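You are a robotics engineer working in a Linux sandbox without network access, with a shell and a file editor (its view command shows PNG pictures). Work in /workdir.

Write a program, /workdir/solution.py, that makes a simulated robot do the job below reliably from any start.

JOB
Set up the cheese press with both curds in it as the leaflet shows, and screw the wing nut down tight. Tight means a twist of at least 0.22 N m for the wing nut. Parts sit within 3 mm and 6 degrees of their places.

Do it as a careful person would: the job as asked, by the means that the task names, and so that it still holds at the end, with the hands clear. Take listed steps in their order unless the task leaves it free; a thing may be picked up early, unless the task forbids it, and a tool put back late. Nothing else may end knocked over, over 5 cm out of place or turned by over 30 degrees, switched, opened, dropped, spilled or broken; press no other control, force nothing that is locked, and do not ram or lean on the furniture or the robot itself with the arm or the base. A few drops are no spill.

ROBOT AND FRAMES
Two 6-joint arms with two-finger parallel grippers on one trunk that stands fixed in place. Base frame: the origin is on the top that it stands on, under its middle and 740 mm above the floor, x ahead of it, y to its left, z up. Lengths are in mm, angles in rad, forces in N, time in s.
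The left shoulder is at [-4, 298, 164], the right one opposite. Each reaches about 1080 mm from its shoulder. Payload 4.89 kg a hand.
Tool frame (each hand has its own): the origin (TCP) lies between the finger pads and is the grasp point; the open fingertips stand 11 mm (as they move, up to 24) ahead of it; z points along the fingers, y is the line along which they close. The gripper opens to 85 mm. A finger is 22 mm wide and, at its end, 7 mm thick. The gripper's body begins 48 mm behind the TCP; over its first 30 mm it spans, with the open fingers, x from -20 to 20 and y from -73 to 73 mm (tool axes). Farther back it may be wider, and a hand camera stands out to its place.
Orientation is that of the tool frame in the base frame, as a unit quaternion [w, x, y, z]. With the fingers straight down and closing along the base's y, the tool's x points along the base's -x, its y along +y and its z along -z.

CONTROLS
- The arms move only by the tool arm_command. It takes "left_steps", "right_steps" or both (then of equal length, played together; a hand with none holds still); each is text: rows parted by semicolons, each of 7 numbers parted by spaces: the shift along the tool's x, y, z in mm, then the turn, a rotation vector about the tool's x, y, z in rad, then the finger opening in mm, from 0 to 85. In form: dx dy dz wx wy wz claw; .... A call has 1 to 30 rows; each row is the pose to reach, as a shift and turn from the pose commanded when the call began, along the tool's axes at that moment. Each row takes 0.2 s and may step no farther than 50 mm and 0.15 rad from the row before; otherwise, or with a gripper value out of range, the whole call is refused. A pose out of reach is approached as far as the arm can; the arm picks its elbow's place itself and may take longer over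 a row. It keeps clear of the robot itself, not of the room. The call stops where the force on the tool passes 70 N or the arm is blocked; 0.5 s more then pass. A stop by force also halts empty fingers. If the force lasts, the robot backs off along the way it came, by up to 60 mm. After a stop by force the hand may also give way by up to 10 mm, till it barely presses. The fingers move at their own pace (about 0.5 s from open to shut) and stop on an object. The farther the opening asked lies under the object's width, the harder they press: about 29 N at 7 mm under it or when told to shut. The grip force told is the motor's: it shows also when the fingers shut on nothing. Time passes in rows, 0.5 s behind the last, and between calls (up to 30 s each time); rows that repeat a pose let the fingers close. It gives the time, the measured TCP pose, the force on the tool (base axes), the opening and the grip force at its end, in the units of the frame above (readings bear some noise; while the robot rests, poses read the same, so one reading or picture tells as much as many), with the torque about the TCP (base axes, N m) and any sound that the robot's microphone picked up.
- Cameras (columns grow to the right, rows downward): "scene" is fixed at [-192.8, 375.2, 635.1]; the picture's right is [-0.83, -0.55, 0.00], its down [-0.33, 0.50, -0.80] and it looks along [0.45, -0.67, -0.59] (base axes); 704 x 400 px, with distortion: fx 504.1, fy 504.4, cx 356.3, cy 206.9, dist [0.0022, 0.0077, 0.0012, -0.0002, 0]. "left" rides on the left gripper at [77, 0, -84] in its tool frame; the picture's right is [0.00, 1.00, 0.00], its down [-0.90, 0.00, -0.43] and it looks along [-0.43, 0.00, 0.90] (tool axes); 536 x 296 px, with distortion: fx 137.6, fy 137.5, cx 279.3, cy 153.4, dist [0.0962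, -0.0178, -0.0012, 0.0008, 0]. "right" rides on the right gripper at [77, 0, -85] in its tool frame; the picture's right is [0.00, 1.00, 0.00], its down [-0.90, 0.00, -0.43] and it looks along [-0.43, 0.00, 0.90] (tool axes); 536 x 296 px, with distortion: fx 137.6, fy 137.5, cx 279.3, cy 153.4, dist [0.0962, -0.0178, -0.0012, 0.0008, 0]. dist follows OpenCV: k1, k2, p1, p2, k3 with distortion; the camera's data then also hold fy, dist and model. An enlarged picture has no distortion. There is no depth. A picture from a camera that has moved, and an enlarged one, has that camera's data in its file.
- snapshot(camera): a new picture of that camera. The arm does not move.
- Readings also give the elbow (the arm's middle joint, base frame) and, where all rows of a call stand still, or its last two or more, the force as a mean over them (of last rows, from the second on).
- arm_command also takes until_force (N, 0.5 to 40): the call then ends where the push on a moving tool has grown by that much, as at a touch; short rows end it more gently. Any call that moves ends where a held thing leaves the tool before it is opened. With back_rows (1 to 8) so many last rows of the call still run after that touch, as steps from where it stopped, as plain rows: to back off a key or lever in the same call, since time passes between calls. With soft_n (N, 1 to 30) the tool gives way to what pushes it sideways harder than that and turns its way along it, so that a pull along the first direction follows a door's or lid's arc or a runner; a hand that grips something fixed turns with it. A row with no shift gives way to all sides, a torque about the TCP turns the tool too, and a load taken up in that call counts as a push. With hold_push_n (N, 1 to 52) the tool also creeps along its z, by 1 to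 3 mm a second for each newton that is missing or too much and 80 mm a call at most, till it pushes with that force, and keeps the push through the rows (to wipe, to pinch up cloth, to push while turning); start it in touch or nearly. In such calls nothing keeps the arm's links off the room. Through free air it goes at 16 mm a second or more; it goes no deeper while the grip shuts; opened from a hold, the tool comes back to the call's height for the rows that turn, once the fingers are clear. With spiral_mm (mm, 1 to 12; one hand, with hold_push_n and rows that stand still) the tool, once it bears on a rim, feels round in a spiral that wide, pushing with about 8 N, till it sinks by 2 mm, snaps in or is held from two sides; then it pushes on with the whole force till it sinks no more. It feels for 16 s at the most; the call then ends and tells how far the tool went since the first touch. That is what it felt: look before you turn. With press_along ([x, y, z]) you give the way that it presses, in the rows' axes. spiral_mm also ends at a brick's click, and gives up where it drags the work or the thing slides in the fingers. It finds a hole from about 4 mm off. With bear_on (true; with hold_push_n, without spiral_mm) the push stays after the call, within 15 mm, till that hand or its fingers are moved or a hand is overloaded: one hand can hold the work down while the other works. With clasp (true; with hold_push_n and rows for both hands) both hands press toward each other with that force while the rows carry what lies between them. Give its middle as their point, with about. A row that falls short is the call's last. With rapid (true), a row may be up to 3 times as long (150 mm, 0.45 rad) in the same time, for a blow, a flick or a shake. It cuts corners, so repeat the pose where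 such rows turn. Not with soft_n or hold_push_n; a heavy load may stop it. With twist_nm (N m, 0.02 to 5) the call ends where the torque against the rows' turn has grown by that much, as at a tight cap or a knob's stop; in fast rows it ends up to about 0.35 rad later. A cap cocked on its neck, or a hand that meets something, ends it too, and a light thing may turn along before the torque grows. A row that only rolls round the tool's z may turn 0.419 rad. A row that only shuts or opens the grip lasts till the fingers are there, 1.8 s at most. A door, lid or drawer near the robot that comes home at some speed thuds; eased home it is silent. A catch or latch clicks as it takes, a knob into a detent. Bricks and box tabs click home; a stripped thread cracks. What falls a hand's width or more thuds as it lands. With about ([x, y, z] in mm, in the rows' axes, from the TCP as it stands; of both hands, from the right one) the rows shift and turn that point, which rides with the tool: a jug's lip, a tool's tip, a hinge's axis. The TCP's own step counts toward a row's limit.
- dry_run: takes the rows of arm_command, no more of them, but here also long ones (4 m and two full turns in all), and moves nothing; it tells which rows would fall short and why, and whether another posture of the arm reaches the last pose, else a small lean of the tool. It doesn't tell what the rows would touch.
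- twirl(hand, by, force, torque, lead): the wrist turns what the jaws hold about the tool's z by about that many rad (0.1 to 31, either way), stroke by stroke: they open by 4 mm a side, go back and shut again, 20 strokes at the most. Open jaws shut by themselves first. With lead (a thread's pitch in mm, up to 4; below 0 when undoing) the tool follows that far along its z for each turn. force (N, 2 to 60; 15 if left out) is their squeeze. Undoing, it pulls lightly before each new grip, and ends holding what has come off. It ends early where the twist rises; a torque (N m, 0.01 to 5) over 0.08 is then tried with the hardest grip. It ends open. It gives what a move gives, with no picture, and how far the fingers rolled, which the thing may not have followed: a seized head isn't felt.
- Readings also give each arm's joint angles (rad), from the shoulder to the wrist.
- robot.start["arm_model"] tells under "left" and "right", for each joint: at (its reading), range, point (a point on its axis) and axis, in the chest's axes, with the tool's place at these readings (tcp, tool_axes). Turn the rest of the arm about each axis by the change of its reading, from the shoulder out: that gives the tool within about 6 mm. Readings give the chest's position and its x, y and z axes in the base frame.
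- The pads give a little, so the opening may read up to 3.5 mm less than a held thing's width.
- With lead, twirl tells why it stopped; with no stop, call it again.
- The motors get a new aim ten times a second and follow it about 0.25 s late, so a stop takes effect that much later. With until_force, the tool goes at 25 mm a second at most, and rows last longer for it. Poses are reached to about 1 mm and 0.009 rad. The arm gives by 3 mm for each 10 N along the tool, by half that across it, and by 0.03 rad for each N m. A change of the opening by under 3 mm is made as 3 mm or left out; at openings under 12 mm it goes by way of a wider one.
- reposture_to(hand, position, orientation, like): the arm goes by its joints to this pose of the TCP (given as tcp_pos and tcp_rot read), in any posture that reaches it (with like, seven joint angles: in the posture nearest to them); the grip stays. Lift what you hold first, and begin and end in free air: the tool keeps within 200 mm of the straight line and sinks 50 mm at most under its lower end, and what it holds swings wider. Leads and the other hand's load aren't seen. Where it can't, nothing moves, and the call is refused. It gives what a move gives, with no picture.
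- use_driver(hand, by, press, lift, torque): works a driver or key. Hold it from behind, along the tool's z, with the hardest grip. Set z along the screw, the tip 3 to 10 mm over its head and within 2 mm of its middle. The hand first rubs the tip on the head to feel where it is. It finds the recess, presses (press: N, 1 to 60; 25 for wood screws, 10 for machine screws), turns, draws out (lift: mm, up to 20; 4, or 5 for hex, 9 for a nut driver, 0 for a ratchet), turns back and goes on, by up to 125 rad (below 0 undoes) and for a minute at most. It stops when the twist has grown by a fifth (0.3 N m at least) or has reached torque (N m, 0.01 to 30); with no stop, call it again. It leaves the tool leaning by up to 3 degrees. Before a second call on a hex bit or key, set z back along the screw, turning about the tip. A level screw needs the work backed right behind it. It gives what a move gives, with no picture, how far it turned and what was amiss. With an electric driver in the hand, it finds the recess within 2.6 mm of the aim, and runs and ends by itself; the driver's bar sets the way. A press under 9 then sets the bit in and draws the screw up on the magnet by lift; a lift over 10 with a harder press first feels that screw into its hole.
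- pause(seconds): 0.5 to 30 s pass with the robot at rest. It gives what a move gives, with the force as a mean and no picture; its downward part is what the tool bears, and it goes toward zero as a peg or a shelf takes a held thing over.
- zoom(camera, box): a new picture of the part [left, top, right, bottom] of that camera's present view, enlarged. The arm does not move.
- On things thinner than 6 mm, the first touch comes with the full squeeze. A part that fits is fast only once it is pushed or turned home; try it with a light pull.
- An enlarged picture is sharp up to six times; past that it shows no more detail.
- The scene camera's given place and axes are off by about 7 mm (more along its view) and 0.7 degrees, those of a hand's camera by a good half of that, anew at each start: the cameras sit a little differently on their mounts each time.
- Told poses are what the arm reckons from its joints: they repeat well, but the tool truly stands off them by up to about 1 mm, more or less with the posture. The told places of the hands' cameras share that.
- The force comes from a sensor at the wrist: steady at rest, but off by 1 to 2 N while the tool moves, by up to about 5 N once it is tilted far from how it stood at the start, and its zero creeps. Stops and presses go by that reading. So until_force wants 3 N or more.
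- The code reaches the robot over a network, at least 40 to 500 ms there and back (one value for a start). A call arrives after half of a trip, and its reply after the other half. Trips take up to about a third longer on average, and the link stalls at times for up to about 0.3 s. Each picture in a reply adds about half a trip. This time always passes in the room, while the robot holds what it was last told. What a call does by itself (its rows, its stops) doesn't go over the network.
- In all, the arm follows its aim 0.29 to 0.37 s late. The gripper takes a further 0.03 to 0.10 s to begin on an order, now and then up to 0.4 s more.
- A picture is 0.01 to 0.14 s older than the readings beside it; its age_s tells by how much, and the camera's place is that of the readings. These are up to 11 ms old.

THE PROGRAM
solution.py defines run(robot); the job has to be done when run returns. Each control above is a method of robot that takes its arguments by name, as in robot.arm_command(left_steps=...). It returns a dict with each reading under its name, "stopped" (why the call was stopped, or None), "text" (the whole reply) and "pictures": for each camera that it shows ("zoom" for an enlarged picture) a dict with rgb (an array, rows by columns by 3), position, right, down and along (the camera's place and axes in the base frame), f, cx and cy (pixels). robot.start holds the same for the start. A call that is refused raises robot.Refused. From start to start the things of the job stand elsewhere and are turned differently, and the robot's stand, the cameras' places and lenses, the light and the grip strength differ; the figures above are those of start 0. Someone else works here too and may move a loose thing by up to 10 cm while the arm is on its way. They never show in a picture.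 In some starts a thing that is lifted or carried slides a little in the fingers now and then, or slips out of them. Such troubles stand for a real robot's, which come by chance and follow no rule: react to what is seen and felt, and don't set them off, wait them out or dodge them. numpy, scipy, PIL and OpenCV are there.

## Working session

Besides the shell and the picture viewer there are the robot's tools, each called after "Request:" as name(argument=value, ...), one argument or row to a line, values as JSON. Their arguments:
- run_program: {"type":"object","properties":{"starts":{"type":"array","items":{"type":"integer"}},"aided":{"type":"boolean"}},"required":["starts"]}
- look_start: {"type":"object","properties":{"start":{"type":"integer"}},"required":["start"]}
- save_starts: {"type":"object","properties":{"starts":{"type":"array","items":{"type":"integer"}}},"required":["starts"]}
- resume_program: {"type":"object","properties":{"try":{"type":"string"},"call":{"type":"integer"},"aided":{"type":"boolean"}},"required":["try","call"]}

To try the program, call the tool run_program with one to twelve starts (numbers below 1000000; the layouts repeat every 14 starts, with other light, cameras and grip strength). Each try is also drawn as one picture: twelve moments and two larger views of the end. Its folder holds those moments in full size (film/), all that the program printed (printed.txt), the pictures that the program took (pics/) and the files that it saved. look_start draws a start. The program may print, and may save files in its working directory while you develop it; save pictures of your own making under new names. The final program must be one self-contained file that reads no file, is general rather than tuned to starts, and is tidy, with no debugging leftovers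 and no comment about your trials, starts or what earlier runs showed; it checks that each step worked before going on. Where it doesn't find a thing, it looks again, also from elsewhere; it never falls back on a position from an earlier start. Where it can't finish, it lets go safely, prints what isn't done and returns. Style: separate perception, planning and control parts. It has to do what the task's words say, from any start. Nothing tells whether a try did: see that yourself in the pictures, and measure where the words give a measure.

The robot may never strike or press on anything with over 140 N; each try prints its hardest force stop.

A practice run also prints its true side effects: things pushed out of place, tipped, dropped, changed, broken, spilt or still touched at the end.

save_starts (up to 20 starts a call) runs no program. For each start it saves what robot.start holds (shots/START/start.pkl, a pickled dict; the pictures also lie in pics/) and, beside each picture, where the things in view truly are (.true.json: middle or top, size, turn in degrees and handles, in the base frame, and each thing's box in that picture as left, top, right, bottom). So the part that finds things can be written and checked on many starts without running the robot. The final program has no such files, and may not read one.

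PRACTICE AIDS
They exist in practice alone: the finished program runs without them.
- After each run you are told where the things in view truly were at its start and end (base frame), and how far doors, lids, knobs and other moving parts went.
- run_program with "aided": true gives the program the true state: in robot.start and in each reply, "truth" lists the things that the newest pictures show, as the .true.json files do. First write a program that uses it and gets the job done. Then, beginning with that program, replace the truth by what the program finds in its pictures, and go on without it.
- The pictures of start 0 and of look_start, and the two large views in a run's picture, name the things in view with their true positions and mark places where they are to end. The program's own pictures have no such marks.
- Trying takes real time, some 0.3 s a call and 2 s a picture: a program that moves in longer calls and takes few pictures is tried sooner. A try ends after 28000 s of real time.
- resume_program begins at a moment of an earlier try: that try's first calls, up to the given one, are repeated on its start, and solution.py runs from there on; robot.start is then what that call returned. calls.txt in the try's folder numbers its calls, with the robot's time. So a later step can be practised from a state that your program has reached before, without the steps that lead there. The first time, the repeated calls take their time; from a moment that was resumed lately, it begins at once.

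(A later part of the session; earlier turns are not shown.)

Request:
run_program(
  starts=[85,86,87,88,89,90,91,92,93,94,95,96],
  aided=false,
)

```text
start 85: the program ran to its end; ended at 2432 s after 1606 calls; force stops 0; side effects: none; picture: runs/038_start85/film.png
truly, at the start (base frame, mm): press base middle [392.0, -194.0, 90.0], turned 65.0 degrees; whey pan middle [236.0, -195.0, 8.0], turned -91.0 degrees; cheese mould middle [78.0, -113.0, 31.0], turned -143.0 degrees; curd middle [196.0, 92.0, 21.0], turned 166.0 degrees; follower middle [121.0, -269.0, 27.0], turned 126.0 degrees; cheese mould middle [335.0, 123.0, 31.0], turned 151.0 degrees; curd middle [454.0, 77.0, 25.0], turned 157.0 degrees; follower middle [226.0, -449.0, 27.0], turned 84.0 degrees; crossbar middle [375.0, -444.0, 8.0], turned 163.0 degrees; spring middle [240.0, -329.0, 15.0], turned -162.0 degrees; washer middle [455.0, -365.0, 22.0], turned -89.0 degrees; wing nut middle [239.0, -375.0, 11.0], turned -7.0 degrees; cheese pressing frame leaflet middle [612.0, -226.0, 133.0], turned -89.0 degrees; curd slate middle [407.0, 3.0, 4.0], turned -77.0 degrees; airlock middle [423.0, 215.0, 43.0], turned -90.0 degrees; airlock middle [368.0, 215.0, 43.0], turned -90.0 degrees
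truly, at the end (base frame, mm): press base middle [390.0, -186.0, 90.0], turned 65.0 degrees; whey pan middle [390.0, -186.0, 32.0], turned -115.0 degrees; cheese mould middle [368.0, -232.0, 59.0], turned 44.0 degrees; follower middle [411.0, -137.0, 100.0], turned 88.0 degrees; cheese mould middle [412.0, -138.0, 59.0], turned 132.0 degrees; curd middle [411.0, -137.0, 52.0], turned 87.0 degrees; follower middle [368.0, -232.0, 100.0], turned -61.0 degrees; crossbar middle [390.0, -184.0, 125.0], turned -114.0 degrees; spring middle [390.0, -184.0, 148.0], turned -177.0 degrees; washer middle [391.0, -185.0, 165.0], turned -11.0 degrees; wing nut middle [397.0, 217.0, 17.0], turned 47.0 degrees
[#53] slid [-0.08 -1.32  3.31] [-4.16 -0.48 -0.08] 0.72
   #158 t=307 arm_command STOP stopped in row 2 (right hand): the held thing left the tool; the commanded pose is now the measured one
[#337] aside [ 240.  -200.     2.5] 0.00
[#340] slid [-0.83  1.19 -2.43] [-0.07 34.07 -0.01] 0.45
Trouble: there is no room to set the wing nut down.
[#340] trouble
[#414] slid [-26.69   0.27  -8.03] [-0.08 -5.36  0.03] 0.61
[#493] slid [  6.93  -1.42 -11.57] [  0.46 -35.75   0.1 ] 0.46
Trouble: there is no room to set the wing nut down.
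[#579] trouble
Trouble: there is no room to set the wing nut down.
[#819] trouble
Trouble: there is no room to set the wing nut down.
[#1059] trouble
Trouble: there is no room to set the wing nut down.
[#1299] trouble
Trouble: there is no room to set the wing nut down.
[#1539] trouble
   #1558 t=2352 arm_command STOP stopped in row 4 (right hand): the held thing left the tool; the commanded pose is now the measured one
Trouble: the part slipped out of the fingers.
[#1558] trouble
Trouble: the hand can't get at the wing nut.
[#1606] trouble
Stopped: too many attempts went wrong. Not done: putting the wing nut on, tightening the wing nut.

start 86: the program ran to its end; ended at 1064 s after 550 calls; force stops 0; side effects: none; picture: runs/038_start86/film.png
truly, at the start (base frame, mm): press base middle [387.0, -189.0, 90.0], turned -106.0 degrees; cheese mould middle [139.0, 99.0, 31.0], turned -142.0 degrees; curd middle [360.0, 90.0, 21.0], turned -12.0 degrees; follower middle [179.0, -370.0, 27.0], turned 103.0 degrees; cheese mould middle [251.0, 35.0, 31.0], turned 47.0 degrees; curd middle [509.0, 93.0, 21.0], turned -140.0 degrees; follower middle [293.0, -358.0, 27.0], turned -90.0 degrees; crossbar middle [337.0, -443.0, 8.0], turned 15.0 degrees; spring middle [467.0, -418.0, 15.0], turned 7.0 degrees; washer middle [444.0, -361.0, 22.0], turned -96.0 degrees; wing nut middle [228.0, -263.0, 11.0], turned 87.0 degrees; airlock middle [423.0, 215.0, 43.0], turned -90.0 degrees; peg block middle [418.0, -358.0, 13.0], turned -6.0 degrees; airlock middle [368.0, 215.0, 43.0], turned -90.0 degrees; cheese pressing frame leaflet middle [604.0, -239.0, 133.0], turned -89.0 degrees; curd slate middle [398.0, -7.0, 4.0], turned -90.0 degrees
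truly, at the end (base frame, mm): press base middle [386.0, -188.0, 90.0], turned -109.0 degrees; whey pan middle [386.0, -188.0, 32.0], turned 71.0 degrees; cheese mould middle [368.0, -237.0, 58.0], turned 50.0 degrees; curd middle [402.0, -141.0, 51.0], turned -17.0 degrees; follower middle [367.0, -237.0, 99.0], turned -50.0 degrees; cheese mould middle [403.0, -139.0, 59.0], turned 27.0 degrees; curd middle [367.0, -237.0, 51.0], turned 109.0 degrees; follower middle [403.0, -140.0, 99.0], turned -50.0 degrees; crossbar middle [385.0, -189.0, 124.0], turned 70.0 degrees; spring middle [385.0, -189.0, 147.0], turned 8.0 degrees; washer middle [386.0, -188.0, 164.0], turned -80.0 degrees; wing nut middle [386.0, -188.0, 177.0], turned -22.0 degrees; cheese pressing frame leaflet middle [604.0, -239.0, 133.0], turned -89.0 degrees; peg block middle [418.0, -358.0, 13.0], turned -6.0 degrees; curd slate middle [398.0, -7.0, 4.0], turned -90.0 degrees
[#53] slid [0.49 1.25 2.39] [3.06 0.03 0.15] 0.71
[#323] aside [ 240.  -200.     2.5] 0.00
   #441 t=928 arm_command STOP stopped in row 7 (right hand): the torque grew by the amount asked; the commanded pose is now the measured one
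[#541] tight 0.57 [ 385.69 -188.3   165.29]
The press is set up and the wing nut is tight.

start 87: the program ran to its end; ended at 1674 s after 723 calls; force stops 1, the hardest at 78 N; side effects: none; picture: runs/038_start87/film.png
truly, at the start (base frame, mm): press base middle [340.0, -196.0, 90.0], turned -96.0 degrees; whey pan middle [142.0, -195.0, 8.0], turned 13.0 degrees; curd middle [339.0, 80.0, 25.0], turned -91.0 degrees; follower middle [186.0, -377.0, 27.0], turned 155.0 degrees; cheese mould middle [239.0, 106.0, 31.0], turned 41.0 degrees; curd middle [462.0, -5.0, 29.0], turned 152.0 degrees; follower middle [307.0, -373.0, 27.0], turned -178.0 degrees; crossbar middle [403.0, -451.0, 8.0], turned 9.0 degrees; spring middle [479.0, -143.0, 15.0], turned 25.0 degrees; washer middle [463.0, -367.0, 22.0], turned -78.0 degrees; wing nut middle [449.0, -271.0, 11.0], turned -4.0 degrees; cheese pressing frame leaflet middle [612.0, -237.0, 133.0], turned -90.0 degrees; peg block middle [438.0, -372.0, 13.0], turned 12.0 degrees; airlock middle [423.0, 215.0, 43.0], turned -90.0 degrees; airlock middle [368.0, 215.0, 43.0], turned -90.0 degrees; curd slate middle [394.0, 12.0, 4.0], turned -97.0 degrees
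truly, at the end (base frame, mm): press base middle [212.0, -139.0, 90.0], turned -151.0 degrees; whey pan middle [212.0, -138.0, 32.0], turned 29.0 degrees; cheese mould middle [257.0, -114.0, 58.0], turned 140.0 degrees; curd middle [165.0, -162.0, 52.0], turned 64.0 degrees; follower middle [165.0, -163.0, 100.0], turned 2.0 degrees; cheese mould middle [166.0, -163.0, 59.0], turned -156.0 degrees; curd middle [258.0, -113.0, 51.0], turned 133.0 degrees; follower middle [258.0, -115.0, 99.0], turned -107.0 degrees; crossbar middle [212.0, -139.0, 124.0], turned 27.0 degrees; spring middle [213.0, -138.0, 147.0], turned -19.0 degrees; washer middle [213.0, -138.0, 164.0], turned -91.0 degrees; wing nut middle [212.0, -139.0, 177.0], turned -161.0 degrees; peg block middle [438.0, -372.0, 13.0], turned 12.0 degrees; curd slate middle [394.0, 12.0, 4.0], turned -97.0 degrees; cheese pressing frame leaflet middle [612.0, -237.0, 133.0], turned -90.0 degrees; tumbler middle [550.0, 890.0, 68.0], turned -90.0 degrees
Trouble: the rod is not where it was.
[#35] trouble
[#86] slid [-0.    1.07  2.93] [ 3.03 -0.53  0.11] 0.58
[#93] slid [-0.59  1.04  4.88] [ 4.04 -1.2   0.56] 0.58
[#136] no grip [-0.4  -0.27 -0.07] 56.80 0.00
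Trouble: the cheese mould is not where it was.
[#138] trouble
[#379] slid [-0.34  0.1  -0.07] [ 0.05 -2.38 -0.  ] 0.63
[#433] aside [ 200.  -180.     2.5] 0.00
   #435 t=1030 arm_command STOP stopped in row 4 (right hand): the force on the tool passed its limit at 78 N (the readings are from after the stop); the commanded pose is now the measured one
Trouble: the arm did not get through (stopped in row 4 (right hand): the force on the tool passed its limit at 78 N (the readings are from after the stop); the commanded pose is now the measured one).
[#436] trouble
[#472] slid [-1.92 -0.56 -7.3 ] [ 0.03 -6.46  0.01] 0.27
Trouble: the wing nut is not where it was.
[#480] trouble
   #621 t=1513 arm_command STOP stopped in row 25 (right hand): the torque grew by the amount asked; the commanded pose is now the measured one
[#714] tight 0.49 [ 211.8  -138.03  165.49]
The press is set up and the wing nut is tight.

start 88: the program ran to its end; ended at 1657 s after 809 calls; force stops 0; side effects: none; picture: runs/038_start88/film.png
truly, at the start (base frame, mm): press base middle [399.0, -382.0, 90.0], turned -86.0 degrees; whey pan middle [235.0, -421.0, 8.0], turned -89.0 degrees; cheese mould middle [120.0, -281.0, 31.0], turned -58.0 degrees; curd middle [247.0, -201.0, 21.0], turned -117.0 degrees; follower middle [193.0, -566.0, 27.0], turned -95.0 degrees; cheese mould middle [334.0, -92.0, 31.0], turned -92.0 degrees; curd middle [445.0, -105.0, 21.0], turned 88.0 degrees; follower middle [317.0, -565.0, 27.0], turned 11.0 degrees; crossbar middle [367.0, -665.0, 8.0], turned -11.0 degrees; spring middle [398.0, -606.0, 15.0], turned 41.0 degrees; washer middle [448.0, -561.0, 22.0], turned -96.0 degrees; wing nut middle [110.0, -579.0, 11.0],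 turned -91.0 degrees; airlock middle [368.0, 15.0, 43.0], turned -90.0 degrees; airlock middle [423.0, 15.0, 43.0], turned -90.0 degrees; airlock middle [313.0, 15.0, 43.0], turned -90.0 degrees; peg block middle [422.0, -558.0, 13.0], turned -6.0 degrees
truly, at the end (base frame, mm): press base middle [399.0, -382.0, 90.0], turned -86.0 degrees; whey pan middle [399.0, -381.0, 32.0], turned 94.0 degrees; cheese mould middle [403.0, -433.0, 59.0], turned 112.0 degrees; curd middle [396.0, -329.0, 52.0], turned -69.0 degrees; follower middle [403.0, -433.0, 100.0], turned 179.0 degrees; cheese mould middle [395.0, -329.0, 59.0], turned -73.0 degrees; curd middle [403.0, -434.0, 52.0], turned 8.0 degrees; follower middle [394.0, -329.0, 100.0], turned 36.0 degrees; crossbar middle [398.0, -382.0, 125.0], turned -86.0 degrees; spring middle [398.0, -382.0, 148.0], turned 126.0 degrees; washer middle [399.0, -382.0, 165.0], turned -121.0 degrees; wing nut middle [361.0, -81.0, 11.0], turned 0.0 degrees; airlock middle [368.0, 15.0, 43.0], turned -90.0 degrees; airlock middle [313.0, 15.0, 43.0], turned -90.0 degrees; airlock middle [423.0, 15.0, 43.0], turned -90.0 degrees; airlock stand middle [368.0, 15.0, 15.0], turned -90.0 degrees
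mmand STOP stopped in row 2 (right hand): the held thing left the tool; the commanded pose is now the measured one
[#268] no grip [ 0.17  0.48 -0.22] 14.00 0.00
Trouble: the follower is not where it was.
[#270] trouble
[#440] aside [ 240.  -200.     2.5] 0.00
   #442 t=881 arm_command STOP stopped in row 15 (right hand): the held thing left the tool; the commanded pose is now the measured one
Trouble: the part slipped out of the fingers.
[#442] trouble
[#471] aside PUSH wing nut 8.00 5 37.24 [ 178.89 -459.72    7.63] [ 217.78 -401.52    7.63]
Trouble: the arm did not get through (the arm fell short).
[#474] trouble
[#503] aside PUSH wing nut 8.00 5 37.24 [ 178.71 -459.45    7.63] [ 217.6  -401.24    7.63]
Trouble: the arm did not get through (the arm fell short).
[#506] trouble
[#535] aside PUSH wing nut 8.00 5 37.24 [ 178.72 -459.56    7.63] [ 217.61 -401.36    7.63]
Trouble: the arm did not get through (the arm fell short).
[#538] trouble
[#567] aside PUSH wing nut 8.00 5 37.24 [ 178.92 -459.6     7.63] [ 217.81 -401.4     7.63]
[#577] aside PUSH wing nut 8.00 5 37.24 [ 217.72 -401.92    7.63] [ 263.92 -421.06    7.63]
Trouble: the wing nut is not where it was.
[#582] trouble
[#612] aside PUSH wing nut 8.00 5 37.24 [ 185.61 -443.31    7.63] [ 213.39 -401.73    7.63]
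[#622] aside PUSH wing nut 8.00 5 37.24 [ 213.92 -402.66    7.63] [ 252.81 -344.46    7.63]
Trouble: the wing nut is not where it was.
[#627] trouble
[#657] aside PUSH wing nut 8.00 5 37.24 [ 205.09 -401.86    9.08] [ 226.31 -380.64    9.08]
[#666] aside PUSH wing nut 8.00 5 37.24 [ 226.72 -380.96    9.08] [ 261.16 -297.81    9.08]
[#671] aside PUSH wing nut 8.00 5 37.24 [ 232.86 -387.13    8.98] [ 254.32 -279.25    8.98]
[#680] aside PUSH wing nut 28 2 14.32 [ 254.43 -279.24    8.98] [ 253.75 -285.09    7.63]
Trouble: the wing nut is not where it was.
[#684] trouble
[#714] aside PUSH wing nut 28 2 25.78 [ 242.08 -334.61    9.  ] [ 239.96 -340.09    7.63]
[#718] aside PUSH wing nut 28 2 25.78 [ 242.19 -334.54    8.97] [ 240.13 -340.03    7.63]
[#727] aside PUSH wing nut 8.00 5 14.32 [ 239.97 -339.97    7.63] [ 210.71 -192.86    7.63]
[#742] aside PUSH wing nut 28 2 14.32 [ 209.35 -188.84    9.5 ] [ 207.57 -194.45    7.63]
[#763] aside [257.92 -70.93  16.1 ] 120.91
[#782] aside [234.6  -63.25   7.62] 35.52
Trouble: the rod is not where it was.
[#802] trouble
Stopped: too many attempts went wrong. Not done: putting the wing nut on, tightening the wing nut.
[#802] aside [360.  -80.    2.5] 0.00

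start 89: the program ran to its end; ended at 1072 s after 567 calls; force stops 0; side effects: none; picture: runs/038_start89/film.png
truly, at the start (base frame, mm): press base middle [396.0, -180.0, 90.0], turned -101.0 degrees; whey pan middle [180.0, -189.0, 8.0], turned 161.0 degrees; cheese mould middle [184.0, 4.0, 31.0], turned -21.0 degrees; curd middle [445.0, 111.0, 21.0], turned 100.0 degrees; follower middle [270.0, -346.0, 27.0], turned 1.0 degrees; cheese mould middle [182.0, 109.0, 31.0], turned 72.0 degrees; curd middle [366.0, 8.0, 29.0], turned 5.0 degrees; follower middle [182.0, -347.0, 27.0], turned -8.0 degrees; crossbar middle [329.0, -432.0, 8.0], turned -5.0 degrees; spring middle [350.0, -327.0, 15.0], turned 135.0 degrees; washer middle [460.0, -366.0, 22.0], turned -109.0 degrees; wing nut middle [208.0, -471.0, 11.0], turned -31.0 degrees; peg block middle [436.0, -357.0, 13.0], turned -19.0 degrees; cheese pressing frame leaflet middle [606.0, -222.0, 133.0], turned -90.0 degrees; curd slate middle [398.0, -7.0, 4.0], turned -90.0 degrees; airlock middle [423.0, 215.0, 43.0], turned -90.0 degrees
truly, at the end (base frame, mm): press base middle [395.0, -180.0, 90.0], turned -101.0 degrees; whey pan middle [395.0, -180.0, 32.0], turned -101.0 degrees; cheese mould middle [405.0, -128.0, 59.0], turned -18.0 degrees; curd middle [384.0, -232.0, 51.0], turned -44.0 degrees; follower middle [404.0, -128.0, 99.0], turned 34.0 degrees; cheese mould middle [385.0, -231.0, 58.0], turned -92.0 degrees; curd middle [405.0, -129.0, 51.0], turned 7.0 degrees; follower middle [384.0, -232.0, 99.0], turned 167.0 degrees; crossbar middle [394.0, -180.0, 124.0], turned 78.0 degrees; spring middle [396.0, -181.0, 147.0], turned 124.0 degrees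; washer middle [395.0, -180.0, 164.0], turned -76.0 degrees; wing nut middle [395.0, -180.0, 177.0], turned -39.0 degrees; cheese pressing frame leaflet middle [606.0, -222.0, 133.0], turned -90.0 degrees; peg block middle [436.0, -357.0, 13.0], turned -19.0 degrees; curd slate middle [398.0, -7.0, 4.0], turned -90.0 degrees; tumbler middle [550.0, 890.0, 68.0], turned -90.0 degrees
   #157 t=314 arm_command STOP stopped in row 2 (right hand): the held thing left the tool; the commanded pose is now the measured one
[#361] aside [ 340.  -420.     2.5] 0.00
   #469 t=950 arm_command STOP stopped in row 24 (right hand): the torque grew by the amount asked; the commanded pose is now the measured one
[#558] tight 0.64 [ 394.87 -179.23  165.74]
The press is set up and the wing nut is tight.

start 90: the program ran to its end; ended at 1353 s after 674 calls; force stops 0; side effects: none; picture: runs/038_start90/film.png
truly, at the start (base frame, mm): press base middle [391.0, -192.0, 90.0], turned -92.0 degrees; whey pan middle [262.0, -296.0, 8.0], turned 97.0 degrees; cheese mould middle [261.0, -123.0, 31.0], turned -119.0 degrees; curd middle [520.0, 46.0, 21.0], turned -150.0 degrees; follower middle [8.0, -302.0, 27.0], turned 16.0 degrees; cheese mould middle [208.0, 21.0, 31.0], turned 26.0 degrees; curd middle [319.0, 80.0, 21.0], turned -89.0 degrees; follower middle [139.0, -271.0, 27.0], turned 46.0 degrees; crossbar middle [421.0, -438.0, 8.0], turned 171.0 degrees; spring middle [484.0, -88.0, 15.0], turned -115.0 degrees; washer middle [453.0, -361.0, 22.0], turned -88.0 degrees; wing nut middle [273.0, -454.0, 11.0], turned -50.0 degrees; cheese pressing frame leaflet middle [615.0, -247.0, 133.0], turned -90.0 degrees; airlock middle [423.0,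 215.0, 43.0], turned -90.0 degrees; airlock middle [368.0, 215.0, 43.0], turned -90.0 degrees; curd slate middle [398.0, -7.0, 4.0], turned -90.0 degrees
truly, at the end (base frame, mm): press base middle [390.0, -191.0, 90.0], turned -93.0 degrees; whey pan middle [391.0, -191.0, 32.0], turned 87.0 degrees; cheese mould middle [394.0, -139.0, 58.0], turned -94.0 degrees; curd middle [394.0, -138.0, 51.0], turned -168.0 degrees; follower middle [388.0, -242.0, 99.0], turned 132.0 degrees; cheese mould middle [388.0, -242.0, 59.0], turned -97.0 degrees; curd middle [387.0, -242.0, 52.0], turned 161.0 degrees; follower middle [395.0, -139.0, 99.0], turned -3.0 degrees; crossbar middle [391.0, -191.0, 124.0], turned -95.0 degrees; spring middle [390.0, -191.0, 147.0], turned -104.0 degrees; washer middle [391.0, -191.0, 164.0], turned -65.0 degrees; wing nut middle [390.0, -191.0, 177.0], turned -30.0 degrees; peg block middle [427.0, -362.0, 13.0], turned 2.0 degrees; curd slate middle [398.0, -7.0, 4.0], turned -90.0 degrees; cheese pressing frame leaflet middle [615.0, -247.0, 133.0], turned -90.0 degrees
   #130 t=285 arm_command STOP stopped in row 6 (right hand): the held thing left the tool; the commanded pose is now the measured one
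[#137] slid [28.65 -0.33  6.  ] [0.03 1.66 0.08] 0.62
Trouble: the curd is not where it was.
[#149] trouble
   #190 t=407 arm_command STOP stopped in row 5 (right hand): the held thing left the tool; the commanded pose is now the measured one
[#197] slid [28.88  0.24  5.33] [ 0.16  1.52 -0.03] 0.62
Trouble: the curd is not where it was.
[#208] trouble
[#460] aside [ 260.  -220.     2.5] 0.00
   #564 t=1215 arm_command STOP stopped in row 24 (right hand): the torque grew by the amount asked; the commanded pose is now the measured one
   #572 t=1228 arm_command STOP stopped in row 2 (right hand): the torque grew by the amount asked; the commanded pose is now the measured one
[#665] tight 0.48 [ 390.8  -191.02  165.55]
The press is set up and the wing nut is tight.

start 91: the program ran to its end; ended at 1290 s after 598 calls; force stops 0; side effects: none; picture: runs/038_start91/film.png
truly, at the start (base frame, mm): press base middle [368.0, -287.0, 90.0], turned -90.0 degrees; whey pan middle [234.0, -287.0, 8.0], turned 101.0 degrees; cheese mould middle [82.0, -273.0, 31.0], turned 3.0 degrees; curd middle [265.0, -122.0, 21.0], turned 94.0 degrees; follower middle [162.0, -490.0, 27.0], turned -62.0 degrees; cheese mould middle [290.0, -9.0, 31.0], turned -112.0 degrees; curd middle [451.0, 21.0, 21.0], turned -157.0 degrees; follower middle [258.0, -442.0, 27.0], turned 87.0 degrees; crossbar middle [373.0, -557.0, 8.0], turned -1.0 degrees; spring middle [459.0, -182.0, 15.0], turned -112.0 degrees; washer middle [388.0, -464.0, 22.0], turned -71.0 degrees; wing nut middle [235.0, -559.0, 11.0], turned -124.0 degrees; airlock middle [423.0, 115.0, 43.0], turned -90.0 degrees; airlock middle [368.0, 115.0, 43.0], turned -90.0 degrees; curd slate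 middle [398.0, -107.0, 4.0], turned -90.0 degrees; airlock middle [313.0, 115.0, 43.0], turned -90.0 degrees
truly, at the end (base frame, mm): press base middle [369.0, -288.0, 90.0], turned -94.0 degrees; whey pan middle [369.0, -288.0, 32.0], turned 86.0 degrees; cheese mould middle [365.0, -340.0, 59.0], turned 166.0 degrees; curd middle [374.0, -235.0, 51.0], turned 137.0 degrees; follower middle [364.0, -340.0, 99.0], turned -140.0 degrees; cheese mould middle [373.0, -236.0, 58.0], turned -101.0 degrees; curd middle [366.0, -339.0, 51.0], turned 64.0 degrees; follower middle [374.0, -235.0, 99.0], turned -162.0 degrees; crossbar middle [370.0, -288.0, 124.0], turned -95.0 degrees; spring middle [369.0, -287.0, 147.0], turned -87.0 degrees; washer middle [369.0, -287.0, 164.0], turned -27.0 degrees; wing nut middle [369.0, -288.0, 177.0], turned -46.0 degrees; curd slate middle [398.0, -107.0, 4.0], turned -90.0 degrees; cheese pressing frame leaflet middle [606.0, -303.0, 133.0], turned -90.0 degrees; peg block middle [363.0, -472.0, 13.0], turned 19.0 degrees; tumbler middle [550.0, 790.0, 68.0], turned -90.0 degrees
[#53] slid [-0.08 -1.4   3.92] [-4.51 -0.6  -0.17] 0.73
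[#60] slid [-0.07 -1.42  2.5 ] [-3.27 -0.3   0.02] 0.75
[#167] slid [-0.62  0.18  4.87] [ 0.28 -1.47  0.01] 0.69
   #214 t=456 arm_command STOP stopped in row 5 (right hand): the held thing left the tool; the commanded pose is now the measured one
Trouble: the part slipped out of the fingers.
[#214] trouble
[#286] slid [3.56 0.01 4.83] [0.03 0.04 0.  ] 0.62
[#383] aside [ 240.  -200.     2.5] 0.00
   #501 t=1150 arm_command STOP stopped in row 9 (right hand): the torque grew by the amount asked; the commanded pose is now the measured one
[#589] tight 0.52 [ 369.04 -288.21  165.65]
The press is set up and the wing nut is tight.

start 92: the program ran to its end; ended at 811 s after 394 calls; force stops 0; side effects: none; picture: runs/038_start92/film.png
truly, at the start (base frame, mm): press base middle [402.0, -209.0, 90.0], turned -84.0 degrees; whey pan middle [136.0, -180.0, 8.0], turned -10.0 degrees; cheese mould middle [103.0, 34.0, 31.0], turned -14.0 degrees; curd middle [362.0, 97.0, 21.0], turned -103.0 degrees; follower middle [169.0, -304.0, 27.0], turned -88.0 degrees; cheese mould middle [248.0, -12.0, 31.0], turned 22.0 degrees; curd middle [275.0, 106.0, 21.0], turned -6.0 degrees; follower middle [259.0, -352.0, 27.0], turned 54.0 degrees; crossbar middle [392.0, -448.0, 8.0], turned -160.0 degrees; spring middle [449.0, -56.0, 23.0], turned 68.0 degrees; washer middle [439.0, -365.0, 22.0], turned -92.0 degrees; wing nut middle [195.0, -475.0, 11.0], turned -12.0 degrees; cheese pressing frame leaflet middle [605.0, -252.0, 133.0], turned -89.0 degrees; airlock middle [423.0, 215.0, 43.0], turned -90.0 degrees; peg block middle [413.0, -363.0, 13.0], turned -2.0 degrees; airlock middle [368.0, 215.0, 43.0], turned -90.0 degrees
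truly, at the end (base frame, mm): press base middle [402.0, -209.0, 90.0], turned -84.0 degrees; whey pan middle [402.0, -209.0, 32.0], turned 96.0 degrees; cheese mould middle [103.0, 34.0, 31.0], turned -14.0 degrees; curd middle [362.0, 97.0, 21.0], turned -103.0 degrees; follower middle [169.0, -304.0, 27.0], turned -88.0 degrees; cheese mould middle [248.0, -12.0, 31.0], turned 22.0 degrees; curd middle [275.0, 106.0, 21.0], turned -6.0 degrees; follower middle [259.0, -352.0, 27.0], turned 54.0 degrees; crossbar middle [392.0, -448.0, 8.0], turned -160.0 degrees; spring middle [449.0, -56.0, 23.0], turned 68.0 degrees; washer middle [439.0, -365.0, 22.0], turned -92.0 degrees; wing nut middle [195.0, -475.0, 11.0], turned -12.0 degrees; tumbler middle [550.0, 890.0, 68.0], turned -90.0 degrees
[#53] slid [0.81 3.04 6.39] [ 8.14 -0.12 -0.02] 0.59
   #54 t=140 arm_command STOP stopped in row 6 (right hand): the held thing left the tool; the commanded pose is now the measured one
Trouble: the part slipped out of the fingers.
[#54] trouble
[#93] slid [0.2  1.86 5.42] [ 5.81 -1.37  0.05] 0.61
[#100] slid [-0.98  3.97 11.49] [ 8.    0.5  -0.14] 0.58
   #104 t=265 arm_command STOP stopped in row 9 (right hand): the held thing left the tool; the commanded pose is now the measured one
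Trouble: the part slipped out of the fingers.
[#104] trouble
Trouble: the press base was not found.
[#154] trouble
Trouble: the press base was not found.
[#202] trouble
Trouble: the press base was not found.
[#250] trouble
Trouble: the press base was not found.
[#298] trouble
Trouble: the press base was not found.
[#346] trouble
Trouble: the press base was not found.
[#394] trouble
Stopped: too many attempts went wrong. Not done: putting the whey pan on, putting the cheese mould on, putting the cheese mould on, putting the curd on, putting the curd on, putting the follower on, putting the follower on, putting the crossbar on, putting the spring on, putting the washer on, putting the wing nut on, tightening the wing nut.

start 93: the program ran to its end; ended at 1121 s after 552 calls; force stops 0; side effects: none; picture: runs/038_start93/film.png
truly, at the start (base frame, mm): press base middle [367.0, -182.0, 90.0], turned -95.0 degrees; whey pan middle [230.0, -200.0, 8.0], turned -92.0 degrees; cheese mould middle [143.0, 61.0, 31.0], turned 161.0 degrees; curd middle [415.0, 109.0, 21.0], turned 141.0 degrees; cheese mould middle [268.0, 84.0, 31.0], turned -83.0 degrees; curd middle [247.0, -32.0, 21.0], turned 67.0 degrees; follower middle [319.0, -381.0, 27.0], turned -79.0 degrees; crossbar middle [346.0, -463.0, 8.0], turned 173.0 degrees; washer middle [448.0, -362.0, 22.0], turned -95.0 degrees; wing nut middle [480.0, -477.0, 11.0], turned 8.0 degrees; airlock middle [423.0, 215.0, 43.0], turned -90.0 degrees; cider flagons leaflet middle [612.0, 385.0, 133.0], turned -90.0 degrees; cheese pressing frame leaflet middle [612.0, -237.0, 133.0], turned -90.0 degrees; airlock middle [368.0, 215.0, 43.0], turned -90.0 degrees; curd slate middle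 [398.0, -7.0, 4.0], turned -90.0 degrees; peg block middle [422.0, -360.0, 13.0], turned -5.0 degrees
truly, at the end (base frame, mm): press base middle [366.0, -182.0, 90.0], turned -97.0 degrees; whey pan middle [367.0, -182.0, 32.0], turned -98.0 degrees; cheese mould middle [360.0, -233.0, 59.0], turned 92.0 degrees; curd middle [358.0, -234.0, 51.0], turned 13.0 degrees; follower middle [359.0, -232.0, 99.0], turned 45.0 degrees; cheese mould middle [374.0, -130.0, 58.0], turned -90.0 degrees; follower middle [375.0, -130.0, 99.0], turned -12.0 degrees; crossbar middle [367.0, -181.0, 124.0], turned -99.0 degrees; spring middle [367.0, -181.0, 147.0], turned -56.0 degrees; washer middle [367.0, -181.0, 164.0], turned -60.0 degrees; wing nut middle [366.0, -182.0, 177.0], turned -37.0 degrees; cheese pressing frame leaflet middle [612.0, -237.0, 133.0], turned -90.0 degrees; peg block middle [422.0, -360.0, 13.0], turned -5.0 degrees; curd slate middle [398.0, -7.0, 4.0], turned -90.0 degrees
[#53] slid [-0.3   1.36  4.63] [ 3.77 -0.93  0.13] 0.69
   #156 t=337 arm_command STOP stopped in row 2 (right hand): the held thing left the tool; the commanded pose is now the measured one
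   #431 t=952 arm_command STOP stopped in row 3 (right hand): the torque grew by the amount asked; the commanded pose is now the measured one
[#543] tight 0.52 [ 365.81 -181.66  165.39]
The press is set up and the wing nut is tight.

start 94: the program ran to its end; ended at 1179 s after 578 calls; force stops 0; side effects: none; picture: runs/038_start94/film.png
truly, at the start (base frame, mm): press base middle [411.0, -253.0, 90.0], turned -102.0 degrees; whey pan middle [245.0, -231.0, 8.0], turned -99.0 degrees; cheese mould middle [130.0, 14.0, 31.0], turned 164.0 degrees; curd middle [238.0, -82.0, 21.0], turned -178.0 degrees; follower middle [135.0, -257.0, 27.0], turned -28.0 degrees; cheese mould middle [309.0, 73.0, 31.0], turned -27.0 degrees; curd middle [574.0, -3.0, 21.0], turned -53.0 degrees; follower middle [189.0, -409.0, 27.0], turned 131.0 degrees; crossbar middle [354.0, -516.0, 8.0], turned -2.0 degrees; spring middle [321.0, -469.0, 9.0], turned 156.0 degrees; washer middle [393.0, -423.0, 22.0], turned -92.0 degrees; wing nut middle [152.0, -514.0, 11.0], turned 144.0 degrees; curd slate middle [398.0, -57.0, 4.0], turned -90.0 degrees; airlock middle [423.0, 165.0, 43.0], turned -90.0 degrees; airlock middle [368.0, 165.0, 43.0], turned -90.0 degrees; airlock middle [313.0, 165.0, 43.0], turned -90.0 degrees
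truly, at the end (base frame, mm): press base middle [412.0, -253.0, 90.0], turned -102.0 degrees; whey pan middle [412.0, -254.0, 32.0], turned 78.0 degrees; cheese mould middle [402.0, -305.0, 58.0], turned 93.0 degrees; curd middle [424.0, -203.0, 52.0], turned -179.0 degrees; follower middle [423.0, -203.0, 99.0], turned 5.0 degrees; cheese mould middle [423.0, -203.0, 59.0], turned -24.0 degrees; curd middle [402.0, -304.0, 51.0], turned 9.0 degrees; follower middle [401.0, -305.0, 99.0], turned -1.0 degrees; crossbar middle [412.0, -254.0, 124.0], turned 78.0 degrees; spring middle [411.0, -254.0, 147.0], turned -35.0 degrees; washer middle [411.0, -253.0, 164.0], turned -31.0 degrees; wing nut middle [412.0, -253.0, 177.0], turned 149.0 degrees; cheese pressing frame leaflet middle [612.0, -287.0, 133.0], turned -90.0 degrees; curd slate middle [398.0, -57.0, 4.0], turned -90.0 degrees; peg block middle [367.0, -422.0, 13.0], turned -2.0 degrees; tumbler middle [550.0, 840.0, 68.0], turned -90.0 degrees
[#53] slid [-0.08 -1.31  3.8 ] [-3.81 -0.43 -0.11] 0.76
[#61] slid [-0.69  0.01  2.83] [-2.17 -1.63 -0.48] 0.69
[#284] slid [-1.23 -0.12 -0.68] [-0.07 -2.91 -0.01] 0.81
[#345] aside [ 280.  -260.     2.5] 0.00
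   #458 t=1016 arm_command STOP stopped in row 4 (right hand): the torque grew by the amount asked; the commanded pose is now the measured one
[#569] tight 0.59 [ 412.26 -254.14  165.07]
The press is set up and the wing nut is tight.

start 95: the program ran to its end; ended at 1218 s after 634 calls; force stops 0; side effects: none; picture: runs/038_start95/film.png
truly, at the start (base frame, mm): press base middle [412.0, -184.0, 90.0], turned -86.0 degrees; whey pan middle [121.0, -120.0, 8.0], turned -4.0 degrees; cheese mould middle [210.0, 130.0, 31.0], turned 47.0 degrees; curd middle [272.0, 25.0, 21.0], turned 179.0 degrees; follower middle [171.0, -251.0, 27.0], turned 47.0 degrees; cheese mould middle [348.0, 107.0, 31.0], turned -87.0 degrees; curd middle [433.0, 86.0, 21.0], turned -108.0 degrees; follower middle [239.0, -367.0, 27.0], turned 118.0 degrees; crossbar middle [346.0, -449.0, 8.0], turned 4.0 degrees; spring middle [311.0, -322.0, 15.0], turned 35.0 degrees; washer middle [468.0, -352.0, 22.0], turned -101.0 degrees; wing nut middle [256.0, -261.0, 11.0], turned -117.0 degrees; cheese pressing frame leaflet middle [612.0, -254.0, 133.0], turned -91.0 degrees; curd slate middle [398.0, -7.0, 4.0], turned -90.0 degrees; peg block middle [442.0, -348.0, 13.0], turned -11.0 degrees; airlock middle [423.0, 215.0, 43.0], turned -90.0 degrees
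truly, at the end (base frame, mm): press base middle [414.0, -183.0, 90.0], turned -86.0 degrees; whey pan middle [414.0, -182.0, 32.0], turned -86.0 degrees; cheese mould middle [418.0, -235.0, 58.0], turned -69.0 degrees; curd middle [419.0, -235.0, 51.0], turned 61.0 degrees; follower middle [411.0, -131.0, 99.0], turned 80.0 degrees; cheese mould middle [411.0, -130.0, 59.0], turned -143.0 degrees; curd middle [412.0, -130.0, 52.0], turned -89.0 degrees; follower middle [418.0, -235.0, 99.0], turned -28.0 degrees; crossbar middle [414.0, -184.0, 124.0], turned 93.0 degrees; spring middle [414.0, -183.0, 147.0], turned 67.0 degrees; washer middle [414.0, -183.0, 164.0], turned -68.0 degrees; wing nut middle [414.0, -183.0, 177.0], turned 167.0 degrees; cheese pressing frame leaflet middle [612.0, -254.0, 133.0], turned -91.0 degrees; curd slate middle [398.0, -7.0, 4.0], turned -90.0 degrees; peg block middle [442.0, -348.0, 13.0], turned -11.0 degrees
[#67] slid [-0.11 -1.64  3.5 ] [-3.69 -1.93  0.31] 0.61
[#147] slid [-27.38   0.1  -11.7 ] [  0.02 -51.94   0.08] 0.26
[#147] no grip [ 0.27 -0.11  0.06] 50.10 0.00
Trouble: the curd is not where it was.
[#149] trouble
   #218 t=442 arm_command STOP stopped in row 2 (right hand): the held thing left the tool; the commanded pose is now the measured one
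   #532 t=1090 arm_command STOP stopped in row 25 (right hand): the torque grew by the amount asked; the commanded pose is now the measured one
[#625] tight 0.52 [ 414.73 -182.92  164.98]
The press is set up and the wing nut is tight.

start 96: the program ran to its end; ended at 1203 s after 584 calls; force stops 0; side effects: none; picture: runs/038_start96/film.png
truly, at the start (base frame, mm): press base middle [368.0, -187.0, 90.0], turned -90.0 degrees; whey pan middle [192.0, -157.0, 8.0], turned -162.0 degrees; cheese mould middle [251.0, 86.0, 31.0], turned 126.0 degrees; curd middle [462.0, 0.0, 29.0], turned -178.0 degrees; follower middle [224.0, -337.0, 27.0], turned 0.0 degrees; cheese mould middle [361.0, 132.0, 31.0], turned -84.0 degrees; curd middle [141.0, 136.0, 21.0], turned 74.0 degrees; crossbar middle [398.0, -451.0, 8.0], turned 3.0 degrees; spring middle [464.0, -125.0, 15.0], turned 37.0 degrees; washer middle [444.0, -362.0, 22.0], turned -78.0 degrees; wing nut middle [278.0, -458.0, 11.0], turned -48.0 degrees; cheese pressing frame leaflet middle [609.0, -238.0, 133.0], turned -89.0 degrees; airlock middle [423.0, 215.0, 43.0], turned -90.0 degrees; peg block middle [418.0, -367.0, 13.0], turned 12.0 degrees; airlock middle [368.0, 215.0, 43.0], turned -90.0 degrees; curd slate middle [412.0, -3.0, 4.0], turned -95.0 degrees
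truly, at the end (base frame, mm): press base middle [368.0, -186.0, 90.0], turned -93.0 degrees; whey pan middle [368.0, -186.0, 32.0], turned -93.0 degrees; cheese mould middle [371.0, -134.0, 59.0], turned 123.0 degrees; curd middle [372.0, -134.0, 51.0], turned -134.0 degrees; follower middle [371.0, -134.0, 99.0], turned -4.0 degrees; cheese mould middle [365.0, -238.0, 58.0], turned 122.0 degrees; follower middle [365.0, -237.0, 99.0], turned -91.0 degrees; crossbar middle [368.0, -186.0, 124.0], turned 86.0 degrees; spring middle [368.0, -186.0, 147.0], turned 61.0 degrees; washer middle [368.0, -187.0, 164.0], turned -54.0 degrees; wing nut middle [368.0, -186.0, 177.0], turned -33.0 degrees; cheese pressing frame leaflet middle [609.0, -238.0, 133.0], turned -89.0 degrees; peg block middle [418.0, -367.0, 13.0], turned 12.0 degrees; curd slate middle [412.0, -3.0, 4.0], turned -95.0 degrees
[#43] aside spring False True
[#53] aside [260.  -20.    2.5] 0.00
[#69] slid [-0.14  0.87  3.19] [ 3.07 -0.4   0.07] 0.67
[#356] aside [ 240.  -200.     2.5] 0.00
   #484 t=1065 arm_command STOP stopped in row 7 (right hand): the torque grew by the amount asked; the commanded pose is now the measured one
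[#575] tight 0.52 [ 368.22 -184.88  165.36]
The press is set up and the wing nut is tight.
```

```bash
cd /workdir/runs; grep -h AUDIT 038_*/log.txt | cut -c1-200; echo; awk -F'[#\\]]' '$2>=325 && $2<=600' 038_start85/log.txt | cut -c1-200 | grep -v "stock" | head -70
```

```text
[#362] AUDIT before side +1 mould(out,ccw) [0.47 0.74] foll [0.37 0.51] q 0.78 0.40 | side -1 mould(out,ccw) [-0.19 -0.88] foll [-0.32 -0.34] q 0.79 0.52 yaw 74.13
[#549] AUDIT after side +1 mould(out,ccw) [ 0.09 -2.64] foll [-1.03 -3.52] q 0.76 0.66 | side -1 mould(out,ccw) [-0.18 -3.64] foll [ 0.48 -3.21] q 0.74 0.51 yaw 73.65
[#547] AUDIT before side +1 mould(out,ccw) [0.08 0.16] foll [1.19 0.18] q 0.66 0.43 | side -1 mould(out,ccw) [0.32 0.16] foll [1.07 0.97] q 0.73 0.45 yaw 29.37
[#722] AUDIT after the follower is not where it was | side -1 mould(out,ccw) [ 0.47 -0.8 ] foll [ 1.35 -0.54] q 0.70 0.39 yaw 29.15
[#400] AUDIT before side +1 mould(out,ccw) [0.76 0.29] foll [1.07 1.49] q 0.80 0.59 | side -1 mould(out,ccw) [-0.04 -0.48] foll [ 1.19 -0.74] q 0.76 0.38 yaw 79.02
[#566] AUDIT after the follower is not where it was | the follower is not where it was yaw 79.21
[#498] AUDIT before the follower is not where it was | side -1 mould(out,ccw) [-0.11  0.54] foll [1.48 4.62] q 0.81 0.52 yaw 88.09
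[#673] AUDIT after the follower is not where it was | the follower is not where it was yaw 88.00
[#423] AUDIT before the follower is not where it was | side -1 mould(out,ccw) [ 0.48 -1.27] foll [ 2.4  -1.75] q 0.78 0.39 yaw 90.00
[#597] AUDIT after the follower is not where it was | side -1 mould(out,ccw) [-0.17 -4.1 ] foll [ 4.01 -1.46] q 0.77 0.46 yaw 89.89
[#353] AUDIT before side +1 mould(out,ccw) [ 0.2  -0.39] foll [-1.37  0.01] q 0.73 0.65 | the follower is not where it was yaw 84.69
[#551] AUDIT after the follower is not where it was | the follower is not where it was yaw 84.62
[#385] AUDIT before side +1 mould(out,ccw) [-0.61 -0.33] foll [ 0.42 -1.64] q 0.79 0.67 | side -1 mould(out,ccw) [0.55 0.92] foll [2.   0.51] q 0.78 0.60 yaw 78.31
[#577] AUDIT after the follower is not where it was | side -1 mould(out,ccw) [ 0.69 -0.  ] foll [ 1.64 -0.97] q 0.77 0.55 yaw 78.14
[#464] AUDIT before side +1 mould(out,ccw) [ 1.41 -0.1 ] foll [2.83 1.37] q 0.69 0.74 | side -1 mould(out,ccw) [0.01 0.18] foll [0.62 0.83] q 0.74 0.54 yaw 93.87
[#633] AUDIT after the follower is not where it was | side -1 mould(out,ccw) [0.22 0.08] foll [0.94 0.27] q 0.73 0.54 yaw 93.75
[#407] AUDIT before the follower is not where it was | side -1 mould(out,ccw) [-0.57 -0.1 ] foll [-1.34  1.13] q 0.74 0.45 yaw 90.00
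[#583] AUDIT after the follower is not where it was | the follower is not where it was yaw 90.15

[#329] refit wing nut 2 [ 0.91 -0.24 -0.37] -0.34 0.00 0.71
[#332] skim 0.39 [-0.9  0.5  0.8]
[#335] held [ 0.11 -0.25  0.32] [ 0.02 -0.14  0.19] 0.65
[#335] load wing nut [ 0.24 -0.25  0.18] [ 0.02 -0.14  0.19] 0.16 0.65 0.64
[#337] held [-0.01 -0.17  0.05] [-0.08  0.2  -0.06] 0.67
[#337] load wing nut [-0.04 -0.15  0.06] [-0.08  0.2  -0.06] 0.16 0.67 0.67
[#337] aside [ 240.  -200.     2.5] 0.00
[#340] slid [-0.83  1.19 -2.43] [-0.07 34.07 -0.01] 0.45
[#340] load wing nut [-6.25  1.22  0.89] [-0.07 34.07 -0.01] 0.16 0.45 0.45
[#340] trouble
[#369] find press 0.49@[392, -194, 90] 0.48@[392, -194, 90] 0.23@[403, -169, 90] 0.21@[380, -219, 90]
[#369] find slate 0.71@[406, 3, 4]
[#369] find peg block 0.60@[428, -366, 5]
[#373] refit rod 2 [-0.79 -0.09 -0.75] 0.00 0.00 0.46
[#376] held [-0.26 -0.23 -0.17] [ 0.01  0.07 -0.27] 0.38
[#376] load wing nut [-0.27 -0.24 -0.16] [ 0.01  0.07 -0.27] 0.16 0.38 0.39
[#379] lowered False [ 0.16 -0.4  10.03] [-3.4 -2.1  0.3]
[#383] lowered False [-0.84 -0.3   9.83] [-2.2 -1.3 -0.5]
[#387] lowered False [-0.69 -0.38  5.33] [-2.2 -2.1  0.6]
[#391] lowered False [ 0.11 -0.48  5.33] [-0.6 -2.5  3.1]
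[#395] lowered False [-0.04 -0.6   5.93] [-2.2 -2.   3.3]
[#399] lowered False [0.11 1.18 5.33] [-2.  -0.9  1.1]
[#403] lowered False [0.21 0.18 9.83] [-3.  -2.5 -0.4]
[#407] held [ 0.13 -1.01  0.06] [ 0.13  0.67 -0.31] 0.35
[#407] load wing nut [ 0.05 -1.04  0.15] [ 0.13  0.67 -0.31] 0.16 0.35 0.38
[#411] refit rod 2 [ 0.49  0.62 -0.74] 0.00 0.00 0.54
[#414] slid [-26.69   0.27  -8.03] [-0.08 -5.36  0.03] 0.61
[#414] load wing nut [-25.99   0.29  -8.77] [-0.08 -5.36  0.03] 0.16 0.61 0.61
[#417] lowered False [ 0.74  0.8  16.45] [-1.1 -1.1  2.7]
[#421] lowered False [ 0.04  0.4  16.25] [-1.5 -1.5  4.3]
[#425] lowered False [-0.21 -0.48 10.55] [-3.4 -3.   2.2]
[#429] lowered False [-0.21 -0.48  9.75] [-2.9 -2.2  1.2]
[#433] lowered False [-0.06 -0.1   9.05] [-2.7 -1.7  1.9]
[#437] lowered False [-0.51  0.67  9.05] [-2.7 -2.1  2.1]
[#441] lowered False [-0.61  0.37  9.35] [-5.6 -2.4  1.3]
[#445] lowered False [-0.76 -0.4  10.55] [-3.2 -2.2  0.8]
[#449] lowered False [-0.62 -0.3  10.45] [-2.8 -2.7  0.8]
[#453] lowered False [-0.06 -0.86 10.85] [-4.3 -5.6  2.1]
[#457] lowered False [-0.06 -0.9  10.55] [-2.6 -3.3  1.7]
[#461] lowered False [-0.06 -0.06 10.65] [-2.1 -2.3  0.7]
[#465] lowered False [0.4  0.1  9.95] [-1.9 -1.5  0.6]
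[#469] lowered False [0.64 1.   9.85] [-2.  -2.2  0.6]
[#473] lowered False [0.4  1.9  9.85] [-1.5 -1.8  0.4]
[#477] lowered False [-0.26  2.55  9.85] [-1.8 -1.7  0.8]
[#481] lowered False [-1.16  2.8   9.85] [-1.9 -1.7  0.3]
[#485] lowered False [-2.06  2.55  9.85] [-1.9 -1.5  0. ]
[#489] lowered False [-0.52  0.5  10.15] [-4.1 -2.1  1.8]
[#493] slid [  6.93  -1.42 -11.57] [  0.46 -35.75   0.1 ] 0.46
[#493] load wing nut [ 12.91  -1.47 -14.49] [  0.46 -35.75   0.1 ] 0.16 0.46 0.46
[#497] refit rod 2 [ 0.49 -0.23 -0.55] 0.00 0.00 0.65
[#500] held [ 0.04 -0.11 -0.14] [ 0.03 -0.03  0.06] 0.29
[#500] load wing nut [ 0.04 -0.12 -0.14] [ 0.03 -0.03  0.06] 0.16 0.29 0.34
[#503] lowered False [ 0.08 -0.77 13.2 ] [ 1.2 -3.1  1.5]
[#507] lowered False [-0.02  0.03 13.2 ] [-0.1 -1.3  0.8]
[#511] lowered False [ 0.13 -0.05 14.1 ] [ 0.6 -3.   1.7]
[#515] lowered False [ 0.43  0.15 14.4 ] [ 1.7 -3.3  1.6]
[#519] lowered False [ 0.08  0.33 14.1 ] [ 0.2 -0.1  0.5]
[#523] lowered False [-0.37  0.2  13.  ] [-0.4 -0.6  0.9]
[#527] lowered False [ 0.13  0.4  12.9 ] [-0.7 -0.2  1.4]
[#531] lowered False [ 0.28  0.13 13.  ] [-1.2 -1.   1.4]
[#535] lowered False [-0.28 -0.27 13.4 ] [-0.5 -0.8  0.6]
[#539] lowered False [ 0.58 -0.23 13.9 ] [-0.1 -1.1  1. ]
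[#543] lowered False [ 0.18 -0.27 14.4 ] [-1.2 -0.8  1.2]
[#547] lowered False [ 0.28 -0.03 14.8 ] [-0.1 -1.1  1. ]
[#551] lowered False [ 0.54  0.43 14.2 ] [-0.7 -1.   0.3]
[#555] lowered False [ 0.48 -0.47 12.9 ] [-0.2 -0.5  1.5]
[#559] lowered False [ 0.54  0.03 12.6 ] [-0.4 -0.2  1. ]
[#563] lowered False [ 0.08  0.58 12.5 ] [-0.3 -0.6  0.7]
[#567] lowered False [-0.12  0.03 12.2 ] [-0.5 -1.1  1.4]
[#571] lowered False [-0.12 -0.22 12.1 ] [-0.8 -0.5  1.2]
```

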